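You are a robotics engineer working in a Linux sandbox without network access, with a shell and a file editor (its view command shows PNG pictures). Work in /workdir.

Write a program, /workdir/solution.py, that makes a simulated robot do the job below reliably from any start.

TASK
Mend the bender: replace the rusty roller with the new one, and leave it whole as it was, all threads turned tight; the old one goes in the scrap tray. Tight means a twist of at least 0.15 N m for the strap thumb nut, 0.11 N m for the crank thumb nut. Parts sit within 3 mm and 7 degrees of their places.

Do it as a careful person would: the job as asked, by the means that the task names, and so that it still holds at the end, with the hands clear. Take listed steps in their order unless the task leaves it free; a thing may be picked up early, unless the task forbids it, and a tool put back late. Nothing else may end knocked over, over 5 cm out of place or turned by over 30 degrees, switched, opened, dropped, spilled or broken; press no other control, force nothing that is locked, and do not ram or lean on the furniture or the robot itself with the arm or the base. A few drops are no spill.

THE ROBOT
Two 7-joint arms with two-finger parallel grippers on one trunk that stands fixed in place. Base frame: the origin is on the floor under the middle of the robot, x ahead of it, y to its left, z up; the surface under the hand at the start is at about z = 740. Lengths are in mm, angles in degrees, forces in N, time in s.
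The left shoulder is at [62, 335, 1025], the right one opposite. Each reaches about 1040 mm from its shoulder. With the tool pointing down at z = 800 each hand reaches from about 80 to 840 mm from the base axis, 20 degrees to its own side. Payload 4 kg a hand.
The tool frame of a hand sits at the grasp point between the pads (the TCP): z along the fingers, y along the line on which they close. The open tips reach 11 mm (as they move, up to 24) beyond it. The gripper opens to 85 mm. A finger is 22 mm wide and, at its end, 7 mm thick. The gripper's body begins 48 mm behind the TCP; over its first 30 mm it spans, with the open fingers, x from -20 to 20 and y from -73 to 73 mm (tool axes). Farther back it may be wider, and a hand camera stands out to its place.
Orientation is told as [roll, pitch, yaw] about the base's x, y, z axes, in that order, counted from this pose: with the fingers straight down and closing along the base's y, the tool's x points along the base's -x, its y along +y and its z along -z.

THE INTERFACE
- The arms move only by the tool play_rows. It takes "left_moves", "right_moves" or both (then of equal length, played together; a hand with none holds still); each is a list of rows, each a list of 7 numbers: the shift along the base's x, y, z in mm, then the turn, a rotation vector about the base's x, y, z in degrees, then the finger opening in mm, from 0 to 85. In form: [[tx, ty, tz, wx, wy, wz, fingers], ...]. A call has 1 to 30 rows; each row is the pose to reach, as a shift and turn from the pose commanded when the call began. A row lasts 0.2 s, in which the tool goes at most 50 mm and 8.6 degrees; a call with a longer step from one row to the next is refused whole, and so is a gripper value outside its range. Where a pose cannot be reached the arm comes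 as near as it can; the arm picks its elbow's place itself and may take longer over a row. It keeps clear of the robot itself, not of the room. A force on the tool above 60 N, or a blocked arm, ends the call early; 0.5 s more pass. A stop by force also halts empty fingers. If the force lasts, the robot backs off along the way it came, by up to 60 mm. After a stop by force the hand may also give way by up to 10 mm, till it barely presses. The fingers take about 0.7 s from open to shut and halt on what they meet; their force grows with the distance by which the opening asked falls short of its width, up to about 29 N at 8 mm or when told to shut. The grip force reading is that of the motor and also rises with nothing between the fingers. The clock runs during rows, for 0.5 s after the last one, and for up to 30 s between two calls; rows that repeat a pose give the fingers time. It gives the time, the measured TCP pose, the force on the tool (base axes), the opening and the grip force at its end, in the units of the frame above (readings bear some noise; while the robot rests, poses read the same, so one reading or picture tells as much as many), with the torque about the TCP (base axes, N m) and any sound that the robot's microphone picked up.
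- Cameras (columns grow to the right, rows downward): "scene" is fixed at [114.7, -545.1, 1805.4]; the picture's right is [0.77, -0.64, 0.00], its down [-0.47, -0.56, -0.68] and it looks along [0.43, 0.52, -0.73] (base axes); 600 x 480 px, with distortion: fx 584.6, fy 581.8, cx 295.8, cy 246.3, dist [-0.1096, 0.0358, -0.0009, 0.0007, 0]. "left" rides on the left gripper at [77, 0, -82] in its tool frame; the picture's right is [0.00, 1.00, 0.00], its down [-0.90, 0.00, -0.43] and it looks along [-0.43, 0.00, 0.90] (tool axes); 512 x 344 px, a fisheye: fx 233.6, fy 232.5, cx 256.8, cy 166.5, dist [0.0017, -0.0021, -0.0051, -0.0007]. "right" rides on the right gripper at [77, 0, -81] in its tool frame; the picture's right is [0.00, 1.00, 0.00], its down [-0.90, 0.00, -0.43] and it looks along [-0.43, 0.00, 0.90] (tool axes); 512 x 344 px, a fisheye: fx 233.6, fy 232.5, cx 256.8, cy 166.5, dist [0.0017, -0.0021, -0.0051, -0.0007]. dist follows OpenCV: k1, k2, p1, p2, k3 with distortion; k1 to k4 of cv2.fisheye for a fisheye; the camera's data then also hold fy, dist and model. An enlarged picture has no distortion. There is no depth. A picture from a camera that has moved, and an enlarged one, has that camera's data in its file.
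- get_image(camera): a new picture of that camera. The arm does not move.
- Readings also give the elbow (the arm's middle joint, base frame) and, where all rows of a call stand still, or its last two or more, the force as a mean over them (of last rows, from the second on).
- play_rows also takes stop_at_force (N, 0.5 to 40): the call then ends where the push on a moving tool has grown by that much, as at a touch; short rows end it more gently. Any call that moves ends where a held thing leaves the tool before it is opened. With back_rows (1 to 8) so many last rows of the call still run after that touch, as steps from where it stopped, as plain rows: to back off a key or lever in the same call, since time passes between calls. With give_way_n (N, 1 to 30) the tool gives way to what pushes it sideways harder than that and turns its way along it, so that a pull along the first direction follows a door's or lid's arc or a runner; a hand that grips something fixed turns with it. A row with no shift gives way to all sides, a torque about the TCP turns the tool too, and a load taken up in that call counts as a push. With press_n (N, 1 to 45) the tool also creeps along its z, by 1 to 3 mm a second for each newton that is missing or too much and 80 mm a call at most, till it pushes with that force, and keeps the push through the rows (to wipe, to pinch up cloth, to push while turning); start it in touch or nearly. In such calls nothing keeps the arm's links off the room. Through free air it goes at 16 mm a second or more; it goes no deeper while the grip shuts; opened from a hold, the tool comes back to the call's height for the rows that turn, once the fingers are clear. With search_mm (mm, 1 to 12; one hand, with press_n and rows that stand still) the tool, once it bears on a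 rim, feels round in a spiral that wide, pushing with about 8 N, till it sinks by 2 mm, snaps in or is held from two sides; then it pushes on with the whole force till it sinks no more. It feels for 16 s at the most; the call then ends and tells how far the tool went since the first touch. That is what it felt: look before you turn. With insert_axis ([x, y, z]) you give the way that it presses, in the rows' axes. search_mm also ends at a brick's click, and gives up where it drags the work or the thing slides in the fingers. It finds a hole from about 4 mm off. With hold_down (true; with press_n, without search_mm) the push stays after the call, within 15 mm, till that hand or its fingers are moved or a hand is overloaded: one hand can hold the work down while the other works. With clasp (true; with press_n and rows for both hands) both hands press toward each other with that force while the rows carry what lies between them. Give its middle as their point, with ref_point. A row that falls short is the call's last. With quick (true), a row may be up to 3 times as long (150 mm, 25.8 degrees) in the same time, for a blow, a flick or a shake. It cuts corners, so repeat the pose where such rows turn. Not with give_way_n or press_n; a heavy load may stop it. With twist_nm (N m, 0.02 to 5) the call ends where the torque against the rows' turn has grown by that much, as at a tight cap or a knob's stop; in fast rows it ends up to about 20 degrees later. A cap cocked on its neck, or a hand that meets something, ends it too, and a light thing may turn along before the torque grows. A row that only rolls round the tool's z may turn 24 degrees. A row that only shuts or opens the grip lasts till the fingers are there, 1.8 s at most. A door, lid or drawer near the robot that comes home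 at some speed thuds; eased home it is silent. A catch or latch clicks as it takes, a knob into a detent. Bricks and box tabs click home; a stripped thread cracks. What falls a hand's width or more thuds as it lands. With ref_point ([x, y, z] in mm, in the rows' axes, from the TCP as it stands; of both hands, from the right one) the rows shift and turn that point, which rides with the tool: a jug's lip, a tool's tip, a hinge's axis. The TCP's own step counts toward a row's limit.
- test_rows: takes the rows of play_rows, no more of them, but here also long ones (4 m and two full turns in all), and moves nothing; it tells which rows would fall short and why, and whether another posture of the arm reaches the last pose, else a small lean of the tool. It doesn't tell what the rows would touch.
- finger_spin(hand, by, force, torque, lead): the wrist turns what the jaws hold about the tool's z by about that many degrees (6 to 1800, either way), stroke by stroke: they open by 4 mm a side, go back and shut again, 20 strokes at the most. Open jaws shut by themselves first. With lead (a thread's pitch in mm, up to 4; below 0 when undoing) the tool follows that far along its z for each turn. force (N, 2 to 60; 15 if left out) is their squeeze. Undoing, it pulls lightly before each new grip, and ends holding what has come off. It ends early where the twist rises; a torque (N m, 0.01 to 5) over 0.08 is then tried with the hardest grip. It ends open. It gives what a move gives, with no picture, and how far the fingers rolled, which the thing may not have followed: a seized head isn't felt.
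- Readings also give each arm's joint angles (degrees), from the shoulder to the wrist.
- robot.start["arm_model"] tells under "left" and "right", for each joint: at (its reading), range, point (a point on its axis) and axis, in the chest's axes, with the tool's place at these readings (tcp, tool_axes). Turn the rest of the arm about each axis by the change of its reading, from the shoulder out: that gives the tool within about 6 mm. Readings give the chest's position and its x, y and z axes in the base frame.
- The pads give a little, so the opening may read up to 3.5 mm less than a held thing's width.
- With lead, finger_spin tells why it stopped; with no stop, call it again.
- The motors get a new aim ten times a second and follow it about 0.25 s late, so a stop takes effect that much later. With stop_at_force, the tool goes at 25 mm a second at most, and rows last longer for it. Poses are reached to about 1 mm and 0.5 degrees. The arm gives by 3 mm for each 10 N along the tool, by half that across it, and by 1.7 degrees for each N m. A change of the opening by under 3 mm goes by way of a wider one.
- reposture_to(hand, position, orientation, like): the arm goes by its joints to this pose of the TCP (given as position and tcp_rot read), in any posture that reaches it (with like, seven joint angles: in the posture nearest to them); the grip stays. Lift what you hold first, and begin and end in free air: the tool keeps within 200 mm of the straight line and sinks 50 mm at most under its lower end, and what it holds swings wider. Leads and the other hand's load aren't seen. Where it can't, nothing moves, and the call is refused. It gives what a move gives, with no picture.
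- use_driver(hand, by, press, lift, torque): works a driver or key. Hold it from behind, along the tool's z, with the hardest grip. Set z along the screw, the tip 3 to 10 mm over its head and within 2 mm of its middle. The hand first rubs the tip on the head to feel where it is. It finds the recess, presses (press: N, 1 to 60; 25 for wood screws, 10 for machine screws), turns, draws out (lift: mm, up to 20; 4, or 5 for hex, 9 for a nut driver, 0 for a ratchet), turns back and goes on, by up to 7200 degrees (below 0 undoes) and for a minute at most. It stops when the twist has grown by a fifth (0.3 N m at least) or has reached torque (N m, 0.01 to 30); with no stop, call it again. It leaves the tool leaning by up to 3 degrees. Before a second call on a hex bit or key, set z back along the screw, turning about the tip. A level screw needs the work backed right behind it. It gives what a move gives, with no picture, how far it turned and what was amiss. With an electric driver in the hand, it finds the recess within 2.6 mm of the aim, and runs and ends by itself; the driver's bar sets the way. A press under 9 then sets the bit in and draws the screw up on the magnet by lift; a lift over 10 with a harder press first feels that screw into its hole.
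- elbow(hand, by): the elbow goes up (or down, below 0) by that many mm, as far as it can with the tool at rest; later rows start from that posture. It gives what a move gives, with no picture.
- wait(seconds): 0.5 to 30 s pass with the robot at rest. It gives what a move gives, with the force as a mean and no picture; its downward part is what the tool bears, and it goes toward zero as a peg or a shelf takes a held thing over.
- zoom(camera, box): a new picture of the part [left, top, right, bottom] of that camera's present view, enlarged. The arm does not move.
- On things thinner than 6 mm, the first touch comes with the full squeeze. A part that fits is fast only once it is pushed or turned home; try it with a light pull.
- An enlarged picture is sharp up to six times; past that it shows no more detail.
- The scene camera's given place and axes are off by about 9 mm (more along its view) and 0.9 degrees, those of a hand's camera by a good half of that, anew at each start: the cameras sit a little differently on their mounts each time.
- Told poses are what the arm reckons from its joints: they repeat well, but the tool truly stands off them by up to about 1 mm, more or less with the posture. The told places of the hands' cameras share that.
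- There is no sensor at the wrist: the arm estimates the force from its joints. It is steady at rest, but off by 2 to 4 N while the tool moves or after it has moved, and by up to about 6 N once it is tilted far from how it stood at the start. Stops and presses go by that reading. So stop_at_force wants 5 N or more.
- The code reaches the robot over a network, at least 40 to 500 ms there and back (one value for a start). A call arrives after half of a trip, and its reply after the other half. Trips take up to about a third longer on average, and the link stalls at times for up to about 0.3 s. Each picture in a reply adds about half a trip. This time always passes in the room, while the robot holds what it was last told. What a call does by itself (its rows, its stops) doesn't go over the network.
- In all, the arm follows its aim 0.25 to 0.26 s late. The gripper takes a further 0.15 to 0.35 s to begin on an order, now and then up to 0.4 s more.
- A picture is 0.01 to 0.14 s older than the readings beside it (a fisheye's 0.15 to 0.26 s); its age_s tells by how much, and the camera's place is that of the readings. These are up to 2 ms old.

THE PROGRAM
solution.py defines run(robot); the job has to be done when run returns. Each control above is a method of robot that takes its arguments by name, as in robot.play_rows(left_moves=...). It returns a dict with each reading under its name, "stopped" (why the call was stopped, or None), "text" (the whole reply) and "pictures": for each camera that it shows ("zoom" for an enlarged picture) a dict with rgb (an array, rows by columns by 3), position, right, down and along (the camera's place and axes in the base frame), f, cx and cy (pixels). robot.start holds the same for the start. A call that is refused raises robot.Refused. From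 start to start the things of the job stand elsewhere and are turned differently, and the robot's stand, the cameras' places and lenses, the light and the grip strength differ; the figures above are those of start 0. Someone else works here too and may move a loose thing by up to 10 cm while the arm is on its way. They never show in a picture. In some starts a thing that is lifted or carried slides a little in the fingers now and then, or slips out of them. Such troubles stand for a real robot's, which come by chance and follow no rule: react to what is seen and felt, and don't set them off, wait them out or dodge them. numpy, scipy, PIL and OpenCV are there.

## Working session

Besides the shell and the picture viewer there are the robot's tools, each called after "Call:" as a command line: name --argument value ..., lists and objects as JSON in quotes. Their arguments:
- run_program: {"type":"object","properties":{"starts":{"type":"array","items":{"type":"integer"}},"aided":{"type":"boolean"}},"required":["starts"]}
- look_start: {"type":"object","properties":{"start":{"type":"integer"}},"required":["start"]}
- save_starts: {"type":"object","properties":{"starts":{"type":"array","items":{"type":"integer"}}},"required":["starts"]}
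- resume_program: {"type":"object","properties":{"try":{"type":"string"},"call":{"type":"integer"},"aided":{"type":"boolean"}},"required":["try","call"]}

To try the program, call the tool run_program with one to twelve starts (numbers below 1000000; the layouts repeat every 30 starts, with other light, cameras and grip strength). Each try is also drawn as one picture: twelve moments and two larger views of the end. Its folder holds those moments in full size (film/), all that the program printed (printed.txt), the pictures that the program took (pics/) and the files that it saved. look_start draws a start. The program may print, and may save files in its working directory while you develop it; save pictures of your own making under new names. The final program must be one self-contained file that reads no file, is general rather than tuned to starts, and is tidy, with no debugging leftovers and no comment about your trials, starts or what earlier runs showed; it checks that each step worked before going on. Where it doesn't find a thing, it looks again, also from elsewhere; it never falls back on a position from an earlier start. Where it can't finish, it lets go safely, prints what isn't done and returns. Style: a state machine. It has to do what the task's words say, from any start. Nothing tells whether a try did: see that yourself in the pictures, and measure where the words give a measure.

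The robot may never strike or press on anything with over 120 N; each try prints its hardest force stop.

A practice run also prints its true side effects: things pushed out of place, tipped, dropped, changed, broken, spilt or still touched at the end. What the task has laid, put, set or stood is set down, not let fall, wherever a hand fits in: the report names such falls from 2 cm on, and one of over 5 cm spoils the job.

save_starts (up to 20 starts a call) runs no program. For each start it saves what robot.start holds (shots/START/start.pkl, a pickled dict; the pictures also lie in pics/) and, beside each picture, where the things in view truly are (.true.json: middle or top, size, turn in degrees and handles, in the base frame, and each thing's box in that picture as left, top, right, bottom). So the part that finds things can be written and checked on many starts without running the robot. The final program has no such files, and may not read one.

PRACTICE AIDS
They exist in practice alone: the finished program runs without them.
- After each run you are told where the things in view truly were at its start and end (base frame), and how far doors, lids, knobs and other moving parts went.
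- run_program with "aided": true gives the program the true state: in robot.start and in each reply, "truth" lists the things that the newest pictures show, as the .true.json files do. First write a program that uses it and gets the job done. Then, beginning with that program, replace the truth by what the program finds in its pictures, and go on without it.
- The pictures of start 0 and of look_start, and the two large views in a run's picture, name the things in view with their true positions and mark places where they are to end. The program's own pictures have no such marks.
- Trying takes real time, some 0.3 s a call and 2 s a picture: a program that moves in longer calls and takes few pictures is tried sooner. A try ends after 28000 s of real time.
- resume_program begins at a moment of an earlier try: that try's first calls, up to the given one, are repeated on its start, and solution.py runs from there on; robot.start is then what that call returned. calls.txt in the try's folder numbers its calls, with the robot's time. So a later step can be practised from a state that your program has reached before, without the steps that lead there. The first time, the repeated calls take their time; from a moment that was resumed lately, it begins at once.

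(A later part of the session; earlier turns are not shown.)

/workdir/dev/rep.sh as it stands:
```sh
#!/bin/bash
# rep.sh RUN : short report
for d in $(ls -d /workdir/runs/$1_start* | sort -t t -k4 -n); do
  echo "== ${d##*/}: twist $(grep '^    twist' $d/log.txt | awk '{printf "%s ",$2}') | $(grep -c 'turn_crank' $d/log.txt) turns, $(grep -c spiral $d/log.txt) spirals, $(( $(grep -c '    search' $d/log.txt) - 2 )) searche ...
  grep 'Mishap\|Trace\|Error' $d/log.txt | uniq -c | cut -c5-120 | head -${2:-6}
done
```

Call:
run_program --starts '[66,69,71,74,76,79,80,82,85,91,93,95]'

```text
start 66: the program ran to its end; ended at 1709 s after 677 calls; force stops 0; side effects: none; picture: runs/032_start66/film.png
truly, at the start (base frame, mm): guide roller middle [563.0, 140.0, 780.0], turned -90.0 degrees; guide roller middle [563.0, 80.0, 780.0], turned -90.0 degrees; new roller middle [642.0, 265.0, 766.0], turned 95.0 degrees; top strap middle [596.0, 110.0, 798.0], turned -90.0 degrees; bender crank middle [566.0, 110.0, 843.0], turned 180.0 degrees; strap thumb nut middle [596.0, 168.0, 809.0], turned -90.0 degrees; strap thumb nut middle [596.0, 52.0, 809.0], turned -90.0 degrees; crank thumb nut middle [596.0, 110.0, 846.0], turned -90.0 degrees; rusty roller middle [596.0, 110.0, 798.0], turned -90.0 degrees; tray top [654.0, -130.0, 744.0], turned -107.0 degrees; scrap tray middle [654.0, -130.0, 755.0], turned -107.0 degrees; leaflet middle [841.0, 228.0, 873.0], turned -101.0 degrees
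truly, at the end (base frame, mm): guide roller middle [563.0, 140.0, 780.0], turned -90.0 degrees; guide roller middle [563.0, 80.0, 780.0], turned -90.0 degrees; new roller middle [596.0, 110.0, 798.0], turned 28.0 degrees; top strap middle [596.0, 111.0, 798.0], turned -90.0 degrees; bender crank middle [566.0, 110.0, 844.0], turned -180.0 degrees; strap thumb nut middle [596.0, 168.0, 809.0], turned 55.0 degrees; strap thumb nut middle [596.0, 52.0, 809.0], turned -31.0 degrees; crank thumb nut middle [596.0, 110.0, 846.0], turned -3.0 degrees; rusty roller middle [655.0, -130.0, 770.0], turned -105.0 degrees; tray top [654.0, -130.0, 744.0], turned -107.0 degrees; leaflet middle [841.0, 228.0, 873.0], turned -101.0 degrees; scrap tray middle [654.0, -130.0, 755.0], turned -107.0 degrees
END t 1708.8 calls 677 mishaps 3 elbow (387.0, 'c87') leant 0 cpu 250

start 69: the program ran to its end; ended at 1220 s after 500 calls; force stops 0; side effects: none; picture: runs/032_start69/film.png
truly, at the start (base frame, mm): guide roller middle [414.0, 190.0, 780.0], turned -90.0 degrees; guide roller middle [414.0, 130.0, 780.0], turned -90.0 degrees; new roller middle [302.0, 299.0, 766.0], turned 144.0 degrees; top strap middle [446.0, 160.0, 798.0], turned -90.0 degrees; bender crank middle [416.0, 160.0, 843.0], turned 180.0 degrees; strap thumb nut middle [446.0, 218.0, 809.0], turned -90.0 degrees; strap thumb nut middle [446.0, 102.0, 809.0], turned -90.0 degrees; crank thumb nut middle [446.0, 160.0, 846.0], turned -90.0 degrees; rusty roller middle [446.0, 160.0, 798.0], turned -90.0 degrees; tray top [480.0, -50.0, 744.0], turned -83.0 degrees; scrap tray middle [480.0, -50.0, 755.0], turned -83.0 degrees; ukulele neck block middle [588.0, -240.0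, 766.0], turned -90.0 degrees; leaflet middle [719.0, 269.0, 873.0], turned -94.0 degrees
truly, at the end (base frame, mm): guide roller middle [414.0, 190.0, 780.0], turned -90.0 degrees; guide roller middle [414.0, 130.0, 780.0], turned -90.0 degrees; new roller middle [446.0, 160.0, 798.0], turned -45.0 degrees; top strap middle [446.0, 160.0, 798.0], turned -90.0 degrees; bender crank middle [417.0, 159.0, 844.0], turned -179.0 degrees; strap thumb nut middle [446.0, 218.0, 809.0], turned -41.0 degrees; strap thumb nut middle [446.0, 102.0, 809.0], turned -46.0 degrees; crank thumb nut middle [446.0, 160.0, 846.0], turned 13.0 degrees; rusty roller middle [480.0, -50.0, 770.0], turned -111.0 degrees; tray top [480.0, -50.0, 744.0], turned -83.0 degrees; leaflet middle [719.0, 269.0, 873.0], turned -94.0 degrees; scrap tray middle [480.0, -50.0, 755.0], turned -83.0 degrees; ukulele neck block middle [588.0, -240.0, 766.0], turned -90.0 degrees
END t 1219.7 calls 500 mishaps 0 elbow (396.2, 'c340') leant 0 cpu 37

start 71: the program ran to its end; ended at 1226 s after 529 calls; force stops 0; side effects: none; picture: runs/032_start71/film.png
truly, at the start (base frame, mm): guide roller middle [614.0, 140.0, 780.0], turned -90.0 degrees; guide roller middle [614.0, 80.0, 780.0], turned -90.0 degrees; new roller middle [797.0, 86.0, 766.0], turned -113.0 degrees; top strap middle [646.0, 110.0, 798.0], turned -90.0 degrees; bender crank middle [616.0, 110.0, 843.0], turned 180.0 degrees; strap thumb nut middle [646.0, 168.0, 809.0], turned -90.0 degrees; strap thumb nut middle [646.0, 52.0, 809.0], turned -90.0 degrees; crank thumb nut middle [646.0, 110.0, 846.0], turned -90.0 degrees; rusty roller middle [646.0, 110.0, 798.0], turned -90.0 degrees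; tray top [725.0, -78.0, 744.0], turned -88.0 degrees; scrap tray middle [725.0, -78.0, 755.0], turned -88.0 degrees
truly, at the end (base frame, mm): guide roller middle [614.0, 140.0, 780.0], turned -90.0 degrees; guide roller middle [614.0, 80.0, 780.0], turned -90.0 degrees; new roller middle [646.0, 110.0, 798.0], turned 105.0 degrees; top strap middle [646.0, 111.0, 798.0], turned -90.0 degrees; bender crank middle [616.0, 111.0, 843.0], turned 178.0 degrees; strap thumb nut middle [646.0, 168.0, 809.0], turned -108.0 degrees; strap thumb nut middle [646.0, 52.0, 809.0], turned -37.0 degrees; crank thumb nut middle [646.0, 110.0, 846.0], turned -6.0 degrees; rusty roller middle [712.0, -71.0, 770.0], turned -100.0 degrees; tray top [725.0, -78.0, 744.0], turned -88.0 degrees; scrap tray middle [725.0, -78.0, 755.0], turned -88.0 degrees
END t 1226.2 calls 529 mishaps 2 elbow (342.9, 'c2') leant 0 cpu 49

start 74: the program ran to its end; ended at 1325 s after 488 calls; force stops 0; side effects: none; picture: runs/032_start74/film.png
truly, at the start (base frame, mm): guide roller middle [514.0, 240.0, 780.0], turned -90.0 degrees; guide roller middle [514.0, 180.0, 780.0], turned -90.0 degrees; new roller middle [591.0, 377.0, 766.0], turned 31.0 degrees; top strap middle [546.0, 210.0, 798.0], turned -90.0 degrees; bender crank middle [516.0, 210.0, 843.0], turned 180.0 degrees; strap thumb nut middle [546.0, 268.0, 809.0], turned -90.0 degrees; strap thumb nut middle [546.0, 152.0, 809.0], turned -90.0 degrees; crank thumb nut middle [546.0, 210.0, 846.0], turned -90.0 degrees; rusty roller middle [546.0, 210.0, 798.0], turned -90.0 degrees; tray top [693.0, 131.0, 744.0], turned -93.0 degrees
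truly, at the end (base frame, mm): guide roller middle [514.0, 240.0, 780.0], turned -90.0 degrees; guide roller middle [514.0, 180.0, 780.0], turned -90.0 degrees; new roller middle [546.0, 210.0, 798.0], turned -38.0 degrees; top strap middle [546.0, 210.0, 798.0], turned -90.0 degrees; bender crank middle [516.0, 210.0, 844.0], turned 179.0 degrees; strap thumb nut middle [546.0, 268.0, 809.0], turned 54.0 degrees; strap thumb nut middle [546.0, 152.0, 809.0], turned -57.0 degrees; crank thumb nut middle [546.0, 210.0, 846.0], turned -122.0 degrees; rusty roller middle [694.0, 130.0, 770.0], turned -117.0 degrees; tray top [693.0, 131.0, 744.0], turned -93.0 degrees; scrap tray middle [693.0, 131.0, 755.0], turned -93.0 degrees
END t 1324.2 calls 488 mishaps 0 elbow (457.1, 'c87') leant 0 cpu 37

start 76: the program ran to its end; ended at 1337 s after 500 calls; force stops 0; side effects: none; picture: runs/032_start76/film.png
truly, at the start (base frame, mm): guide roller middle [513.0, 140.0, 780.0], turned -90.0 degrees; guide roller middle [513.0, 80.0, 780.0], turned -90.0 degrees; new roller middle [587.0, 284.0, 766.0], turned 79.0 degrees; top strap middle [546.0, 110.0, 798.0], turned -90.0 degrees; bender crank middle [516.0, 110.0, 843.0], turned 180.0 degrees; strap thumb nut middle [546.0, 168.0, 809.0], turned -90.0 degrees; strap thumb nut middle [546.0, 52.0, 809.0], turned -90.0 degrees; crank thumb nut middle [546.0, 110.0, 846.0], turned -90.0 degrees; rusty roller middle [546.0, 110.0, 798.0], turned -90.0 degrees; tray top [615.0, -52.0, 744.0], turned -68.0 degrees; scrap tray middle [615.0, -52.0, 755.0], turned -68.0 degrees; ukulele neck block middle [688.0, -290.0, 766.0], turned -90.0 degrees
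truly, at the end (base frame, mm): guide roller middle [513.0, 140.0, 780.0], turned -90.0 degrees; guide roller middle [513.0, 80.0, 780.0], turned -90.0 degrees; new roller middle [546.0, 110.0, 798.0], turned 54.0 degrees; top strap middle [546.0, 109.0, 798.0], turned -90.0 degrees; bender crank middle [516.0, 110.0, 844.0], turned 179.0 degrees; strap thumb nut middle [546.0, 168.0, 809.0], turned -53.0 degrees; strap thumb nut middle [546.0, 52.0, 809.0], turned -61.0 degrees; crank thumb nut middle [546.0, 110.0, 846.0], turned -8.0 degrees; rusty roller middle [615.0, -53.0, 770.0], turned -132.0 degrees; tray top [615.0, -52.0, 744.0], turned -68.0 degrees; scrap tray middle [615.0, -52.0, 755.0], turned -68.0 degrees; leaflet middle [854.0, 128.0, 873.0], turned -87.0 degrees
END t 1335.8 calls 500 mishaps 0 elbow (382.1, 'c89') leant 0 cpu 37

start 79: the program ran to its end; ended at 1314 s after 502 calls; force stops 0; side effects: none; picture: runs/032_start79/film.png
truly, at the start (base frame, mm): guide roller middle [464.0, 190.0, 780.0], turned -90.0 degrees; guide roller middle [464.0, 130.0, 780.0], turned -90.0 degrees; new roller middle [494.0, 6.0, 766.0], turned -59.0 degrees; top strap middle [496.0, 160.0, 798.0], turned -90.0 degrees; bender crank middle [466.0, 160.0, 843.0], turned 180.0 degrees; strap thumb nut middle [496.0, 218.0, 809.0], turned -90.0 degrees; strap thumb nut middle [496.0, 102.0, 809.0], turned -90.0 degrees; crank thumb nut middle [496.0, 160.0, 846.0], turned -90.0 degrees; rusty roller middle [496.0, 160.0, 798.0], turned -90.0 degrees; tray top [609.0, -42.0, 744.0], turned -78.0 degrees; scrap tray middle [609.0, -42.0, 755.0], turned -78.0 degrees; ukulele neck block middle [638.0, -240.0, 766.0],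 turned -90.0 degrees
truly, at the end (base frame, mm): guide roller middle [464.0, 190.0, 780.0], turned -90.0 degrees; guide roller middle [464.0, 130.0, 780.0], turned -90.0 degrees; new roller middle [496.0, 160.0, 798.0], turned -46.0 degrees; top strap middle [496.0, 159.0, 798.0], turned -90.0 degrees; bender crank middle [467.0, 159.0, 844.0], turned -179.0 degrees; strap thumb nut middle [496.0, 218.0, 809.0], turned -3.0 degrees; strap thumb nut middle [496.0, 102.0, 809.0], turned -49.0 degrees; crank thumb nut middle [496.0, 160.0, 846.0], turned -21.0 degrees; rusty roller middle [610.0, -42.0, 770.0], turned -133.0 degrees; tray top [609.0, -42.0, 744.0], turned -78.0 degrees; scrap tray middle [609.0, -42.0, 755.0], turned -78.0 degrees
END t 1313.4 calls 502 mishaps 0 elbow (421.1, 'c86') leant 0 cpu 38

start 80: the program ran to its end; ended at 1218 s after 499 calls; force stops 0; side effects: none; picture: runs/032_start80/film.png
truly, at the start (base frame, mm): guide roller middle [514.0, 140.0, 780.0], turned -90.0 degrees; guide roller middle [514.0, 80.0, 780.0], turned -90.0 degrees; new roller middle [469.0, 262.0, 766.0], turned 99.0 degrees; top strap middle [546.0, 110.0, 798.0], turned -90.0 degrees; bender crank middle [516.0, 110.0, 843.0], turned 180.0 degrees; strap thumb nut middle [546.0, 168.0, 809.0], turned -90.0 degrees; strap thumb nut middle [546.0, 52.0, 809.0], turned -90.0 degrees; crank thumb nut middle [546.0, 110.0, 846.0], turned -90.0 degrees; rusty roller middle [546.0, 110.0, 798.0], turned -90.0 degrees; tray top [613.0, -97.0, 744.0], turned -89.0 degrees; scrap tray middle [613.0, -97.0, 755.0], turned -89.0 degrees; ukulele neck block middle [688.0, -290.0, 766.0], turned -90.0 degrees
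truly, at the end (base frame, mm): guide roller middle [514.0, 140.0, 780.0], turned -90.0 degrees; guide roller middle [514.0, 80.0, 780.0], turned -90.0 degrees; new roller middle [546.0, 110.0, 798.0], turned 76.0 degrees; top strap middle [546.0, 111.0, 798.0], turned -90.0 degrees; bender crank middle [516.0, 110.0, 844.0], turned 180.0 degrees; strap thumb nut middle [546.0, 168.0, 809.0], turned -55.0 degrees; strap thumb nut middle [546.0, 52.0, 809.0], turned -52.0 degrees; crank thumb nut middle [546.0, 110.0, 846.0], turned -101.0 degrees; rusty roller middle [613.0, -97.0, 770.0], turned -105.0 degrees; tray top [613.0, -97.0, 744.0], turned -89.0 degrees; scrap tray middle [613.0, -97.0, 755.0], turned -89.0 degrees
END t 1217.7 calls 499 mishaps 1 elbow (384.0, 'c84') leant 0 cpu 60

start 82: the program ran to its end; ended at 1254 s after 519 calls; force stops 0; side effects: none; picture: runs/032_start82/film.png
truly, at the start (base frame, mm): guide roller middle [464.0, 190.0, 780.0], turned -90.0 degrees; guide roller middle [464.0, 130.0, 780.0], turned -90.0 degrees; new roller middle [352.0, 180.0, 766.0], turned 96.0 degrees; top strap middle [496.0, 160.0, 798.0], turned -90.0 degrees; bender crank middle [466.0, 160.0, 843.0], turned 180.0 degrees; strap thumb nut middle [496.0, 218.0, 809.0], turned -90.0 degrees; strap thumb nut middle [496.0, 102.0, 809.0], turned -90.0 degrees; crank thumb nut middle [496.0, 160.0, 846.0], turned -90.0 degrees; rusty roller middle [496.0, 160.0, 798.0], turned -90.0 degrees; tray top [494.0, -70.0, 744.0], turned -109.0 degrees; scrap tray middle [494.0, -70.0, 755.0], turned -109.0 degrees; leaflet middle [846.0, 194.0, 873.0], turned -77.0 degrees
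truly, at the end (base frame, mm): guide roller middle [464.0, 190.0, 780.0], turned -90.0 degrees; guide roller middle [464.0, 130.0, 780.0], turned -90.0 degrees; new roller middle [496.0, 160.0, 798.0], turned 105.0 degrees; top strap middle [497.0, 160.0, 798.0], turned -90.0 degrees; bender crank middle [466.0, 161.0, 844.0], turned 177.0 degrees; strap thumb nut middle [496.0, 218.0, 809.0], turned -36.0 degrees; strap thumb nut middle [496.0, 102.0, 809.0], turned -22.0 degrees; crank thumb nut middle [496.0, 160.0, 846.0], turned -23.0 degrees; rusty roller middle [494.0, -70.0, 770.0], turned -109.0 degrees; tray top [494.0, -70.0, 744.0], turned -109.0 degrees; scrap tray middle [494.0, -70.0, 755.0], turned -109.0 degrees
END t 1253.7 calls 519 mishaps 0 elbow (402.2, 'c378') leant 0 cpu 37

start 85: the program ran to its end; ended at 1219 s after 521 calls; force stops 0; side effects: none; picture: runs/032_start85/film.png
truly, at the start (base frame, mm): guide roller middle [414.0, 190.0, 780.0], turned -90.0 degrees; guide roller middle [414.0, 130.0, 780.0], turned -90.0 degrees; new roller middle [578.0, 137.0, 766.0], turned -75.0 degrees; top strap middle [446.0, 160.0, 798.0], turned -90.0 degrees; bender crank middle [416.0, 160.0, 843.0], turned 180.0 degrees; strap thumb nut middle [446.0, 218.0, 809.0], turned -90.0 degrees; strap thumb nut middle [446.0, 102.0, 809.0], turned -90.0 degrees; crank thumb nut middle [446.0, 160.0, 846.0], turned -90.0 degrees; rusty roller middle [446.0, 160.0, 798.0], turned -90.0 degrees; tray top [471.0, -42.0, 744.0], turned -109.0 degrees; scrap tray middle [471.0, -42.0, 755.0], turned -109.0 degrees; leaflet middle [764.0, 170.0, 873.0], turned -102.0 degrees; ukulele neck block middle [588.0, -240.0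, 766.0], turned -90.0 degrees
truly, at the end (base frame, mm): guide roller middle [414.0, 190.0, 780.0], turned -90.0 degrees; guide roller middle [414.0, 130.0, 780.0], turned -90.0 degrees; new roller middle [446.0, 160.0, 798.0], turned -99.0 degrees; top strap middle [446.0, 160.0, 798.0], turned -90.0 degrees; bender crank middle [417.0, 159.0, 844.0], turned -180.0 degrees; strap thumb nut middle [446.0, 218.0, 809.0], turned -80.0 degrees; strap thumb nut middle [446.0, 102.0, 809.0], turned -27.0 degrees; crank thumb nut middle [446.0, 160.0, 846.0], turned -4.0 degrees; rusty roller middle [471.0, -43.0, 770.0], turned -139.0 degrees; tray top [471.0, -42.0, 744.0], turned -109.0 degrees; scrap tray middle [471.0, -42.0, 755.0], turned -109.0 degrees; ukulele neck block middle [588.0, -240.0, 766.0], turned -90.0 degrees; leaflet middle [764.0, 170.0, 873.0], turned -102.0 degrees
END t 1219.0 calls 521 mishaps 1 elbow (407.0, 'c396') leant 0 cpu 41

start 91: the program ran to its end; ended at 1347 s after 525 calls; force stops 0; side effects: none; picture: runs/032_start91/film.png
truly, at the start (base frame, mm): guide roller middle [513.0, 140.0, 780.0], turned -90.0 degrees; guide roller middle [513.0, 80.0, 780.0], turned -90.0 degrees; new roller middle [417.0, 27.0, 766.0], turned 1.0 degrees; top strap middle [546.0, 110.0, 798.0], turned -90.0 degrees; bender crank middle [516.0, 110.0, 843.0], turned 180.0 degrees; strap thumb nut middle [546.0, 168.0, 809.0], turned -90.0 degrees; strap thumb nut middle [546.0, 52.0, 809.0], turned -90.0 degrees; crank thumb nut middle [546.0, 110.0, 846.0], turned -90.0 degrees; rusty roller middle [546.0, 110.0, 798.0], turned -90.0 degrees; tray top [598.0, -90.0, 744.0], turned -71.0 degrees; scrap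 tray middle [598.0, -90.0, 755.0], turned -71.0 degrees; leaflet middle [859.0, 183.0, 873.0], turned -84.0 degrees; ukulele neck block middle [688.0, -290.0, 766.0], turned -90.0 degrees
truly, at the end (base frame, mm): guide roller middle [513.0, 140.0, 780.0], turned -90.0 degrees; guide roller middle [513.0, 80.0, 780.0], turned -90.0 degrees; new roller middle [546.0, 110.0, 798.0], turned 6.0 degrees; top strap middle [545.0, 110.0, 798.0], turned -90.0 degrees; bender crank middle [516.0, 111.0, 844.0], turned 179.0 degrees; strap thumb nut middle [546.0, 168.0, 809.0], turned -39.0 degrees; strap thumb nut middle [546.0, 52.0, 809.0], turned -52.0 degrees; crank thumb nut middle [546.0, 110.0, 846.0], turned -2.0 degrees; rusty roller middle [599.0, -90.0, 770.0], turned -105.0 degrees; tray top [598.0, -90.0, 744.0], turned -71.0 degrees; scrap tray middle [598.0, -90.0, 755.0], turned -71.0 degrees; leaflet middle [859.0, 183.0, 873.0], turned -84.0 degrees
END t 1345.9 calls 525 mishaps 0 elbow (386.1, 'c84') leant 0 cpu 38

start 93: the program ran to its end; ended at 1202 s after 537 calls; force stops 0; side effects: none; picture: runs/032_start93/film.png
truly, at the start (base frame, mm): guide roller middle [514.0, 190.0, 780.0], turned -90.0 degrees; guide roller middle [514.0, 130.0, 780.0], turned -90.0 degrees; new roller middle [408.0, 132.0, 766.0], turned 27.0 degrees; top strap middle [546.0, 160.0, 798.0], turned -90.0 degrees; bender crank middle [516.0, 160.0, 843.0], turned 180.0 degrees; strap thumb nut middle [546.0, 218.0, 809.0], turned -90.0 degrees; strap thumb nut middle [546.0, 102.0, 809.0], turned -90.0 degrees; crank thumb nut middle [546.0, 160.0, 846.0], turned -90.0 degrees; rusty roller middle [546.0, 160.0, 798.0],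 turned -90.0 degrees; tray top [643.0, -79.0, 744.0], turned -93.0 degrees; scrap tray middle [643.0, -79.0, 755.0], turned -93.0 degrees; ukulele neck block middle [688.0, -240.0, 766.0], turned -90.0 degrees
truly, at the end (base frame, mm): guide roller middle [514.0, 190.0, 780.0], turned -90.0 degrees; guide roller middle [514.0, 130.0, 780.0], turned -90.0 degrees; new roller middle [546.0, 160.0, 798.0], turned 37.0 degrees; top strap middle [546.0, 159.0, 798.0], turned -90.0 degrees; bender crank middle [517.0, 160.0, 844.0], turned -180.0 degrees; strap thumb nut middle [546.0, 218.0, 809.0], turned -30.0 degrees; strap thumb nut middle [546.0, 102.0, 809.0], turned -34.0 degrees; crank thumb nut middle [546.0, 160.0, 846.0], turned -13.0 degrees; rusty roller middle [645.0, -80.0, 770.0], turned -134.0 degrees; tray top [643.0, -79.0, 744.0], turned -93.0 degrees; scrap tray middle [643.0, -79.0, 755.0], turned -93.0 degrees; leaflet middle [877.0, 233.0, 873.0], turned -73.0 degrees
END t 1201.5 calls 537 mishaps 0 elbow (440.1, 'c87') leant 0 cpu 36

start 95: the program ran to its end; ended at 1360 s after 511 calls; force stops 0; side effects: none; picture: runs/032_start95/film.png
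truly, at the start (base frame, mm): guide roller middle [464.0, 140.0, 780.0], turned -90.0 degrees; guide roller middle [464.0, 80.0, 780.0], turned -90.0 degrees; new roller middle [570.0, 209.0, 766.0], turned -7.0 degrees; top strap middle [496.0, 110.0, 798.0], turned -90.0 degrees; bender crank middle [466.0, 110.0, 843.0], turned 180.0 degrees; strap thumb nut middle [496.0, 168.0, 809.0], turned -90.0 degrees; strap thumb nut middle [496.0, 52.0, 809.0], turned -90.0 degrees; crank thumb nut middle [496.0, 110.0, 846.0], turned -90.0 degrees; rusty roller middle [496.0, 110.0, 798.0], turned -90.0 degrees; tray top [623.0, -56.0, 744.0], turned -115.0 degrees; scrap tray middle [623.0, -56.0, 755.0], turned -115.0 degrees; ukulele neck block middle [638.0, -290.0, 766.0], turned -90.0 degrees
truly, at the end (base frame, mm): guide roller middle [464.0, 140.0, 780.0], turned -90.0 degrees; guide roller middle [464.0, 80.0, 780.0], turned -90.0 degrees; new roller middle [496.0, 110.0, 798.0], turned -79.0 degrees; top strap middle [496.0, 110.0, 798.0], turned -90.0 degrees; bender crank middle [466.0, 110.0, 844.0], turned 180.0 degrees; strap thumb nut middle [496.0, 168.0, 809.0], turned -42.0 degrees; strap thumb nut middle [496.0, 52.0, 809.0], turned -33.0 degrees; crank thumb nut middle [496.0, 110.0, 846.0], turned -6.0 degrees; rusty roller middle [623.0, -57.0, 770.0], turned -133.0 degrees; tray top [623.0, -56.0, 744.0], turned -115.0 degrees; scrap tray middle [623.0, -56.0, 755.0], turned -115.0 degrees; ukulele neck block middle [638.0, -290.0, 766.0], turned -90.0 degrees
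END t 1359.0 calls 511 mishaps 0 elbow (403.1, 'c86') leant 0 cpu 41
```

```bash
cd /workdir && dev/rep.sh 032; grep -h '      !' runs/032_start*/log.txt | sed 's/[-0-9.]\+/N/g' | cut -c1-150 | sort | uniq -c | sort -rn | head
```

```text
== 032_start66: twist 0.45 0.33 0.34  | 0 turns, 0 spirals, 13 searches, slid 2.3/-0° 
  1 Mishap: the arm was stopped (stopped in row 16 (left hand): the held thing left the tool; the commanded pose is 
  1 Mishap: the arm was stopped (stopped in row 7 (left hand): the held thing left the tool; the commanded pose is n
  1 Mishap: the left strap thumb nut is not where it was.
== 032_start69: twist 0.41 0.42 0.50  | 0 turns, 0 spirals, 0 searches, slid 
== 032_start71: twist 0.33 0.46 0.39  | 0 turns, 0 spirals, 1 searches, slid 
  1 Mishap: the arm fell short.
  1 Mishap: the new roller is not where it was.
== 032_start74: twist 0.33 0.52 0.46  | 0 turns, 0 spirals, 0 searches, slid 
== 032_start76: twist 0.44 0.54 0.52  | 0 turns, 1 spirals, 0 searches, slid 
== 032_start79: twist 0.29 0.42 0.38 0.53  | 0 turns, 0 spirals, 0 searches, slid 
== 032_start80: twist 0.61 0.43 0.73  | 0 turns, 0 spirals, 2 searches, slid 
  1 Mishap: the crank slipped out of the fingers.
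== 032_start82: twist 0.25 0.49 0.50 0.35  | 0 turns, 1 spirals, 0 searches, slid 
== 032_start85: twist 0.48 0.57 0.50  | 0 turns, 0 spirals, 1 searches, slid 
  1 Mishap: the rusty roller slipped out of the fingers.
== 032_start91: twist 0.49 0.49 0.86 0.79  | 1 turns, 1 spirals, 0 searches, slid 
== 032_start93: twist 0.25 0.20 0.42 0.44 0.52  | 0 turns, 1 spirals, 0 searches, slid 5.3/-1° 
== 032_start95: twist 0.46 0.43 0.65  | 0 turns, 0 spirals, 0 searches, slid 3.6/0° 
      4       ! N play_rows the left tool went since the first touch: [N, N, N]; stopped in row N (left hand): it sank and bears again, or is held from two si
      3       ! N play_rows stopped in row N (left hand): the held thing left the tool; the commanded pose is now the measured one at [N, N, N]
```

```bash
cd /workdir && for s in 76 82 91 93; do echo == $s; grep -m1 '    bender' runs/032_start$s/log.txt | cut -c1-70; grep -B6 -A3 'spiral' runs/032_start$s/log.txt | grep -v 'see#\|  !' | cut -c1-150; done; echo; grep -B6 -A10 'fell short' runs/032_start71/log.txt | cut -c1-200
```

```text
== 76
    bender [545.0,110.6,740.0] 0.24 mount [-82.1,-1.7,93.4] 
677s c245 lift top strap
679s c246 put_on top strap
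    hand#36 top strap ok True slid [-1.4,0.1,1.3,-0.0,0.1,-0.2] yaw -90 
    push False off [-0.3,-0.0,31.2] F [0.3, 0.2, 0.8]
    spiral [0.2,0.3,-30.0]
    push True off [-0.1,0.3,1.2] F [-0.5, -0.3, 0.9]
703s c258 check_seat top strap
== 82
    bender [495.3,159.4,740.0] -0.15 mount [-82.0,-0.5,87.7] 
627s c245 lift top strap
629s c246 put_on top strap
    hand#36 top strap ok True slid [-1.2,0.2,0.9,-0.1,0.0,-0.1] yaw -90 
    push False off [0.4,0.0,31.0] F [0.6, -1.9, 1.1]
    spiral [0.1,1.6,-30.2]
    push True off [0.6,1.6,0.8] F [0.7, -0.6, 1.3]
649s c257 check_seat top strap
== 91
    bender [546.9,111.1,740.0] 0.36 mount [-76.8,2.2,92.3] 
1076s c404 lift crank
1078s c405 put_on crank
    hand#52 crank ok True slid [0.0,-0.2,0.0,0.0,-0.0,0.1] yaw -175 
    push False off [0.1,-0.7,24.0] F [-0.8, 1.0, 3.9]
    spiral [-2.0,2.0,-25.0]
    push True off [-1.9,1.2,-1.1] F [0.3, 0.5, 1.4]
1100s c416 check_seat crank
== 93
    bender [545.9,159.8,740.0] -0.24 mount [-76.4,-6.7,90.0] 
590s c243 lift top strap
592s c244 put_on top strap
    hand#36 top strap ok True slid [0.5,0.1,-5.3,0.0,-0.8,-0.0] yaw -90 
    push False off [0.2,0.5,28.8] F [-0.3, 0.3, 1.0]
    spiral [0.0,-2.1,-30.4]
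    push True off [0.4,-1.6,-1.6] F [-0.1, 1.1, 0.1]
613s c256 check_seat top strap

560s c213 take new roller
    see#29 new roller met 0.99 at [796.3,85.7,740.0] yaw 0.0 tilt 0 
    see#30 new roller met 0.86 at [797.2,85.6,740.0] yaw 0.0 tilt 0 
    grip lean -15 width 14.5 off [0.1,0.2,0.3,-0.1,-0.1,-0.1] wj [8.0,64.0,148.0,228.0] j [21.0,71.0,25.0,34.0,-34.0,66.0,-139.0] e 190.9
574s c223 lift new roller
575s c224 put_on new roller
Mishap: the arm fell short.
584s c226 get_clear new roller
586s c227 park new roller
    down lean -15 rest 0 off [-1.9,0.1,1.2,0.5,0.4,-0.4] wj [-0.0,70.0,-0.0,177.0] j [20.0,52.0,-16.0,71.0,12.0,75.0,-8.0] e 222.1
594s c232 survey new roller
600s c236 take new roller
    see#32 new roller met 0.95 at [509.2,95.9,740.0] yaw 151.8 tilt 0 
    see#33 new roller met 0.04 at [515.3,101.9,740.0] yaw 151.8 tilt 0 
Mishap: the new roller is not where it was.
606s c240 get_clear new roller
612s c243 survey new roller
```

```bash
cd /workdir && awk '/Mishap/{f=1} f' runs/032_start66/log.txt | grep -v 'pull\|push\|twist' | cut -c1-170 | head -150
```

```text
Mishap: the arm was stopped (stopped in row 16 (left hand): the held thing left the tool; the commanded pose is now the measured one).
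509s c177 get_clear top strap
516s c180 survey top strap
    search top strap
    make#21 x1 top strap met 0.93 at [546.5,-20.7,740.0] tilt 0 
    make#23 x2 top strap met 1.00 at [545.5,-21.5,739.1] tilt 0 
    see#24 right strap thumb nut met 0.36 at [582.2,-51.5,740.0] yaw 144.1 tilt 0 
    search right strap thumb nut
    make#24 x1 right strap thumb nut met 0.85 at [583.1,-51.7,758.4] tilt 143 
    make#26 x2 right strap thumb nut met 0.96 at [580.6,-58.3,740.0] tilt 0 
558s c194 take rusty roller
    see#27 rusty roller met 0.88 at [595.7,110.2,772.0] yaw 0.0 tilt 0 
    see#28 rusty roller met 0.90 at [596.7,110.7,772.0] yaw 0.0 tilt 0 
    grip lean 10 width 14.9 off [0.0,0.7,-0.6,0.2,-0.1,-0.2] wj [-2.0,40.0,10.0,221.0] j [16.0,44.0,-12.0,88.0,16.0,40.0,-20.0] e 257.1
577s c203 lift rusty roller
581s c204 scrap rusty roller
    see#29 scrap tray met 0.98 at [654.1,-129.4,740.0] yaw 73.4 tilt 0 
    see#30 scrap tray met 0.99 at [654.1,-129.2,740.0] yaw 73.4 tilt 0 
    down lean 10 rest 0 off [0.8,0.2,25.5,0.0,0.0,0.1] wj [-0.0,65.0,0.0,94.0] j [33.0,67.0,-18.0,31.0,18.0,73.0,-5.0] e 122.0
592s c212 check_scrap rusty roller
    see#31 rusty roller met 0.89 at [654.3,-129.7,744.0] yaw 142.0 tilt 0 
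    see#32 scrap tray met 0.98 at [654.1,-129.2,740.0] yaw 73.5 tilt 0 
595s c216 survey rusty roller
600s c220 take new roller
    see#34 new roller met 0.95 at [641.1,265.6,740.0] yaw 0.0 tilt 0 
    see#35 new roller met 0.96 at [641.5,265.8,740.0] yaw 0.0 tilt 0 
612s c229 lift new roller
613s c230 put_on new roller
    hand#36 new roller ok True slid [-0.3,-0.2,0.0,0.0,0.0,-0.0] yaw 157 
626s c238 check_seat new roller
    see#37 new roller met 0.96 at [595.5,110.1,772.1] yaw 0.0 tilt 0 
628s c241 survey new roller
632s c245 take top strap
    see#39 top strap met 1.00 at [545.6,-21.8,739.1] yaw -1.0 tilt 0 
636s c247 drag top strap
644s c251 survey top strap
    search top strap
    make#40 x1 top strap met 0.95 at [511.9,-11.6,740.0] tilt 0 
    make#42 x2 top strap met 1.00 at [510.4,-12.6,740.0] tilt 0 
662s c259 take top strap
    see#43 top strap met 1.00 at [510.6,-12.5,740.0] yaw -1.0 tilt 0 
    see#44 top strap met 0.86 at [510.8,-12.3,740.0] yaw -1.1 tilt 0 
    grip lean -15 width 30.0 off [-0.3,0.0,-0.0,0.1,-0.0,0.3] wj [8.0,71.0,29.0,134.0] j [28.0,61.0,-11.0,61.0,2.0,71.0,-34.0] e 161.9
685s c268 lift top strap
686s c269 put_on top strap
      ! 270 play_rows stopped in row 7 (left hand): the held thing left the tool; the commanded pose is now the measured one at [517.3, -3.3, 862.9]
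Mishap: the arm was stopped (stopped in row 7 (left hand): the held thing left the tool; the commanded pose is now the measured one).
689s c270 get_clear top strap
695s c273 survey top strap
    search top strap
    make#45 x1 top strap met 0.56 at [449.5,-7.2,740.0] tilt 0 
    make#47 x2 top strap met 0.50 at [474.5,-8.6,740.0] tilt 0 
    make#49 x2 top strap met 0.93 at [511.4,-11.0,740.0] tilt 0 
728s c285 take top strap
    see#50 top strap met 1.00 at [511.3,-11.4,740.0] yaw -3.6 tilt 0 
742s c287 drag top strap
752s c291 survey top strap
    search top strap
    make#51 x1 top strap met 0.95 at [549.5,-20.5,740.0] tilt 0 
    make#53 x2 top strap met 1.00 at [548.9,-21.2,738.9] tilt 0 
770s c299 take top strap
    see#54 top strap met 1.00 at [549.0,-21.2,738.9] yaw -3.5 tilt 0 
785s c301 drag top strap
792s c305 survey top strap
    search top strap
    make#55 x1 top strap met 0.95 at [514.7,-11.5,740.0] tilt 0 
    make#57 x2 top strap met 0.99 at [512.6,-12.2,738.3] tilt 1 
810s c313 take top strap
    see#58 top strap met 0.91 at [513.4,-12.2,738.3] yaw 176.5 tilt 1 
824s c315 drag top strap
833s c319 survey top strap
    search top strap
    make#59 x1 top strap met 0.95 at [550.2,-22.6,740.0] tilt 0 
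    make#61 x2 top strap met 1.00 at [549.2,-23.2,738.7] tilt 0 
851s c327 take top strap
    see#62 top strap met 0.99 at [549.1,-23.5,738.7] yaw -3.5 tilt 0 
865s c329 drag top strap
873s c333 survey top strap
    search top strap
    make#63 x1 top strap met 0.93 at [512.9,-12.9,740.0] tilt 0 
    make#65 x2 top strap met 1.00 at [512.2,-13.7,740.0] tilt 0 
890s c341 take top strap
    see#66 top strap met 1.00 at [512.1,-14.0,740.0] yaw -3.6 tilt 0 
904s c343 drag top strap
914s c347 survey top strap
    search top strap
    make#67 x1 top strap met 0.83 at [557.2,-6.4,761.5] tilt 18 
    make#69 x2 top strap met 0.97 at [550.1,-14.3,738.5] tilt 1 
932s c355 take top strap
    see#70 top strap met 1.00 at [550.3,-14.3,738.5] yaw -3.4 tilt 1 
947s c357 drag top strap
957s c361 survey top strap
    search top strap
    make#71 x1 top strap met 0.70 at [497.6,-13.7,740.0] tilt 0 
    make#73 x2 top strap met 1.00 at [512.5,-14.9,739.1] tilt 0 
977s c369 take top strap
    see#74 top strap met 1.00 at [512.6,-14.9,739.1] yaw -3.6 tilt 0 
994s c371 drag top strap
1003s c375 survey top strap
    search top strap
    make#75 x1 top strap met 0.94 at [546.9,-13.0,740.0] tilt 0 
    make#77 x2 top strap met 1.00 at [545.5,-14.2,739.0] tilt 0 
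1023s c383 take top strap
    see#78 top strap met 1.00 at [545.7,-14.1,739.0] yaw -3.6 tilt 0 
1038s c385 drag top strap
1048s c389 survey top strap
    search top strap
    make#79 x1 top strap met 0.69 at [492.6,-14.0,740.0] tilt 0 
    make#81 x2 top strap met 1.00 at [508.0,-14.8,738.9] tilt 0 
1068s c397 take top strap
    see#82 top strap met 1.00 at [508.1,-14.7,738.9] yaw -3.5 tilt 0 
    see#83 top strap met 0.99 at [508.4,-14.8,738.9] yaw -3.5 tilt 0 
1096s c407 lift top strap
1098s c408 put_on top strap
    hand#84 top strap ok True slid [-1.8,-0.1,1.4,0.0,-0.3,-0.1] yaw 90 
1117s c418 check_seat top strap
    see#85 top strap met 0.88 at [596.5,110.8,794.7] yaw 90.4 tilt 0 
1121s c421 survey top strap
1127s c425 take right strap thumb nut
    see#87 right strap thumb nut met 0.97 at [580.7,-58.2,740.0] yaw 0.0 tilt 0 
    see#88 right strap thumb nut met 0.87 at [580.7,-58.1,740.0] yaw 0.0 tilt 0 
1138s c434 lift right strap thumb nut
1140s c435 put_on right strap thumb nut
    hand#89 right strap thumb nut ok True slid [0.4,-0.2,0.0,0.0,0.0,0.0] yaw -28 
1151s c443 start_thread right strap thumb nut
1161s c448 tighten right strap thumb nut
1280s c484 check_seat right strap thumb nut
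    see#90 right strap thumb nut met 0.92 at [596.8,52.0,803.9] yaw 0.0 tilt 0 
1287s c488 survey right strap thumb nut
1290s c492 take left strap thumb nut
    see#92 left strap thumb nut met 0.98 at [520.9,259.3,740.0] yaw -99.2 tilt 0 
    see#93 left strap thumb nut met 0.14 at [526.9,256.5,740.0] yaw -99.2 tilt 0 
Mishap: the left strap thumb nut is not where it was.
1298s c496 get_clear left strap thumb nut
1305s c499 survey left strap thumb nut
    search left strap thumb nut
    make#94 x1 left strap thumb nut met 0.74 at [457.9,276.2,755.0] tilt 180 
    make#96 x2 left strap thumb nut met 0.96 at [459.2,273.7,740.0] tilt 0 
1322s c507 take left strap thumb nut
    see#97 left strap thumb nut met 0.98 at [458.9,273.4,740.0] yaw 0.0 tilt 0 
    see#98 left strap thumb nut met 0.96 at [459.3,273.9,740.0] yaw 0.0 tilt 0 
1342s c516 lift left strap thumb nut
1343s c517 put_on left strap thumb nut
    hand#99 left strap thumb nut ok True slid [-0.2,-0.1,0.0,0.0,0.0,0.0] yaw -17 
1354s c525 start_thread left strap thumb nut
1364s c530 tighten left strap thumb nut
1478s c560 check_seat left strap thumb nut
    see#100 left strap thumb nut met 0.91 at [597.0,167.5,804.8] yaw 0.0 tilt 0 
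    see#101 left strap thumb nut met 0.89 at [595.8,168.4,801.2] yaw 0.0 tilt 0 
1490s c567 survey left strap thumb nut
```

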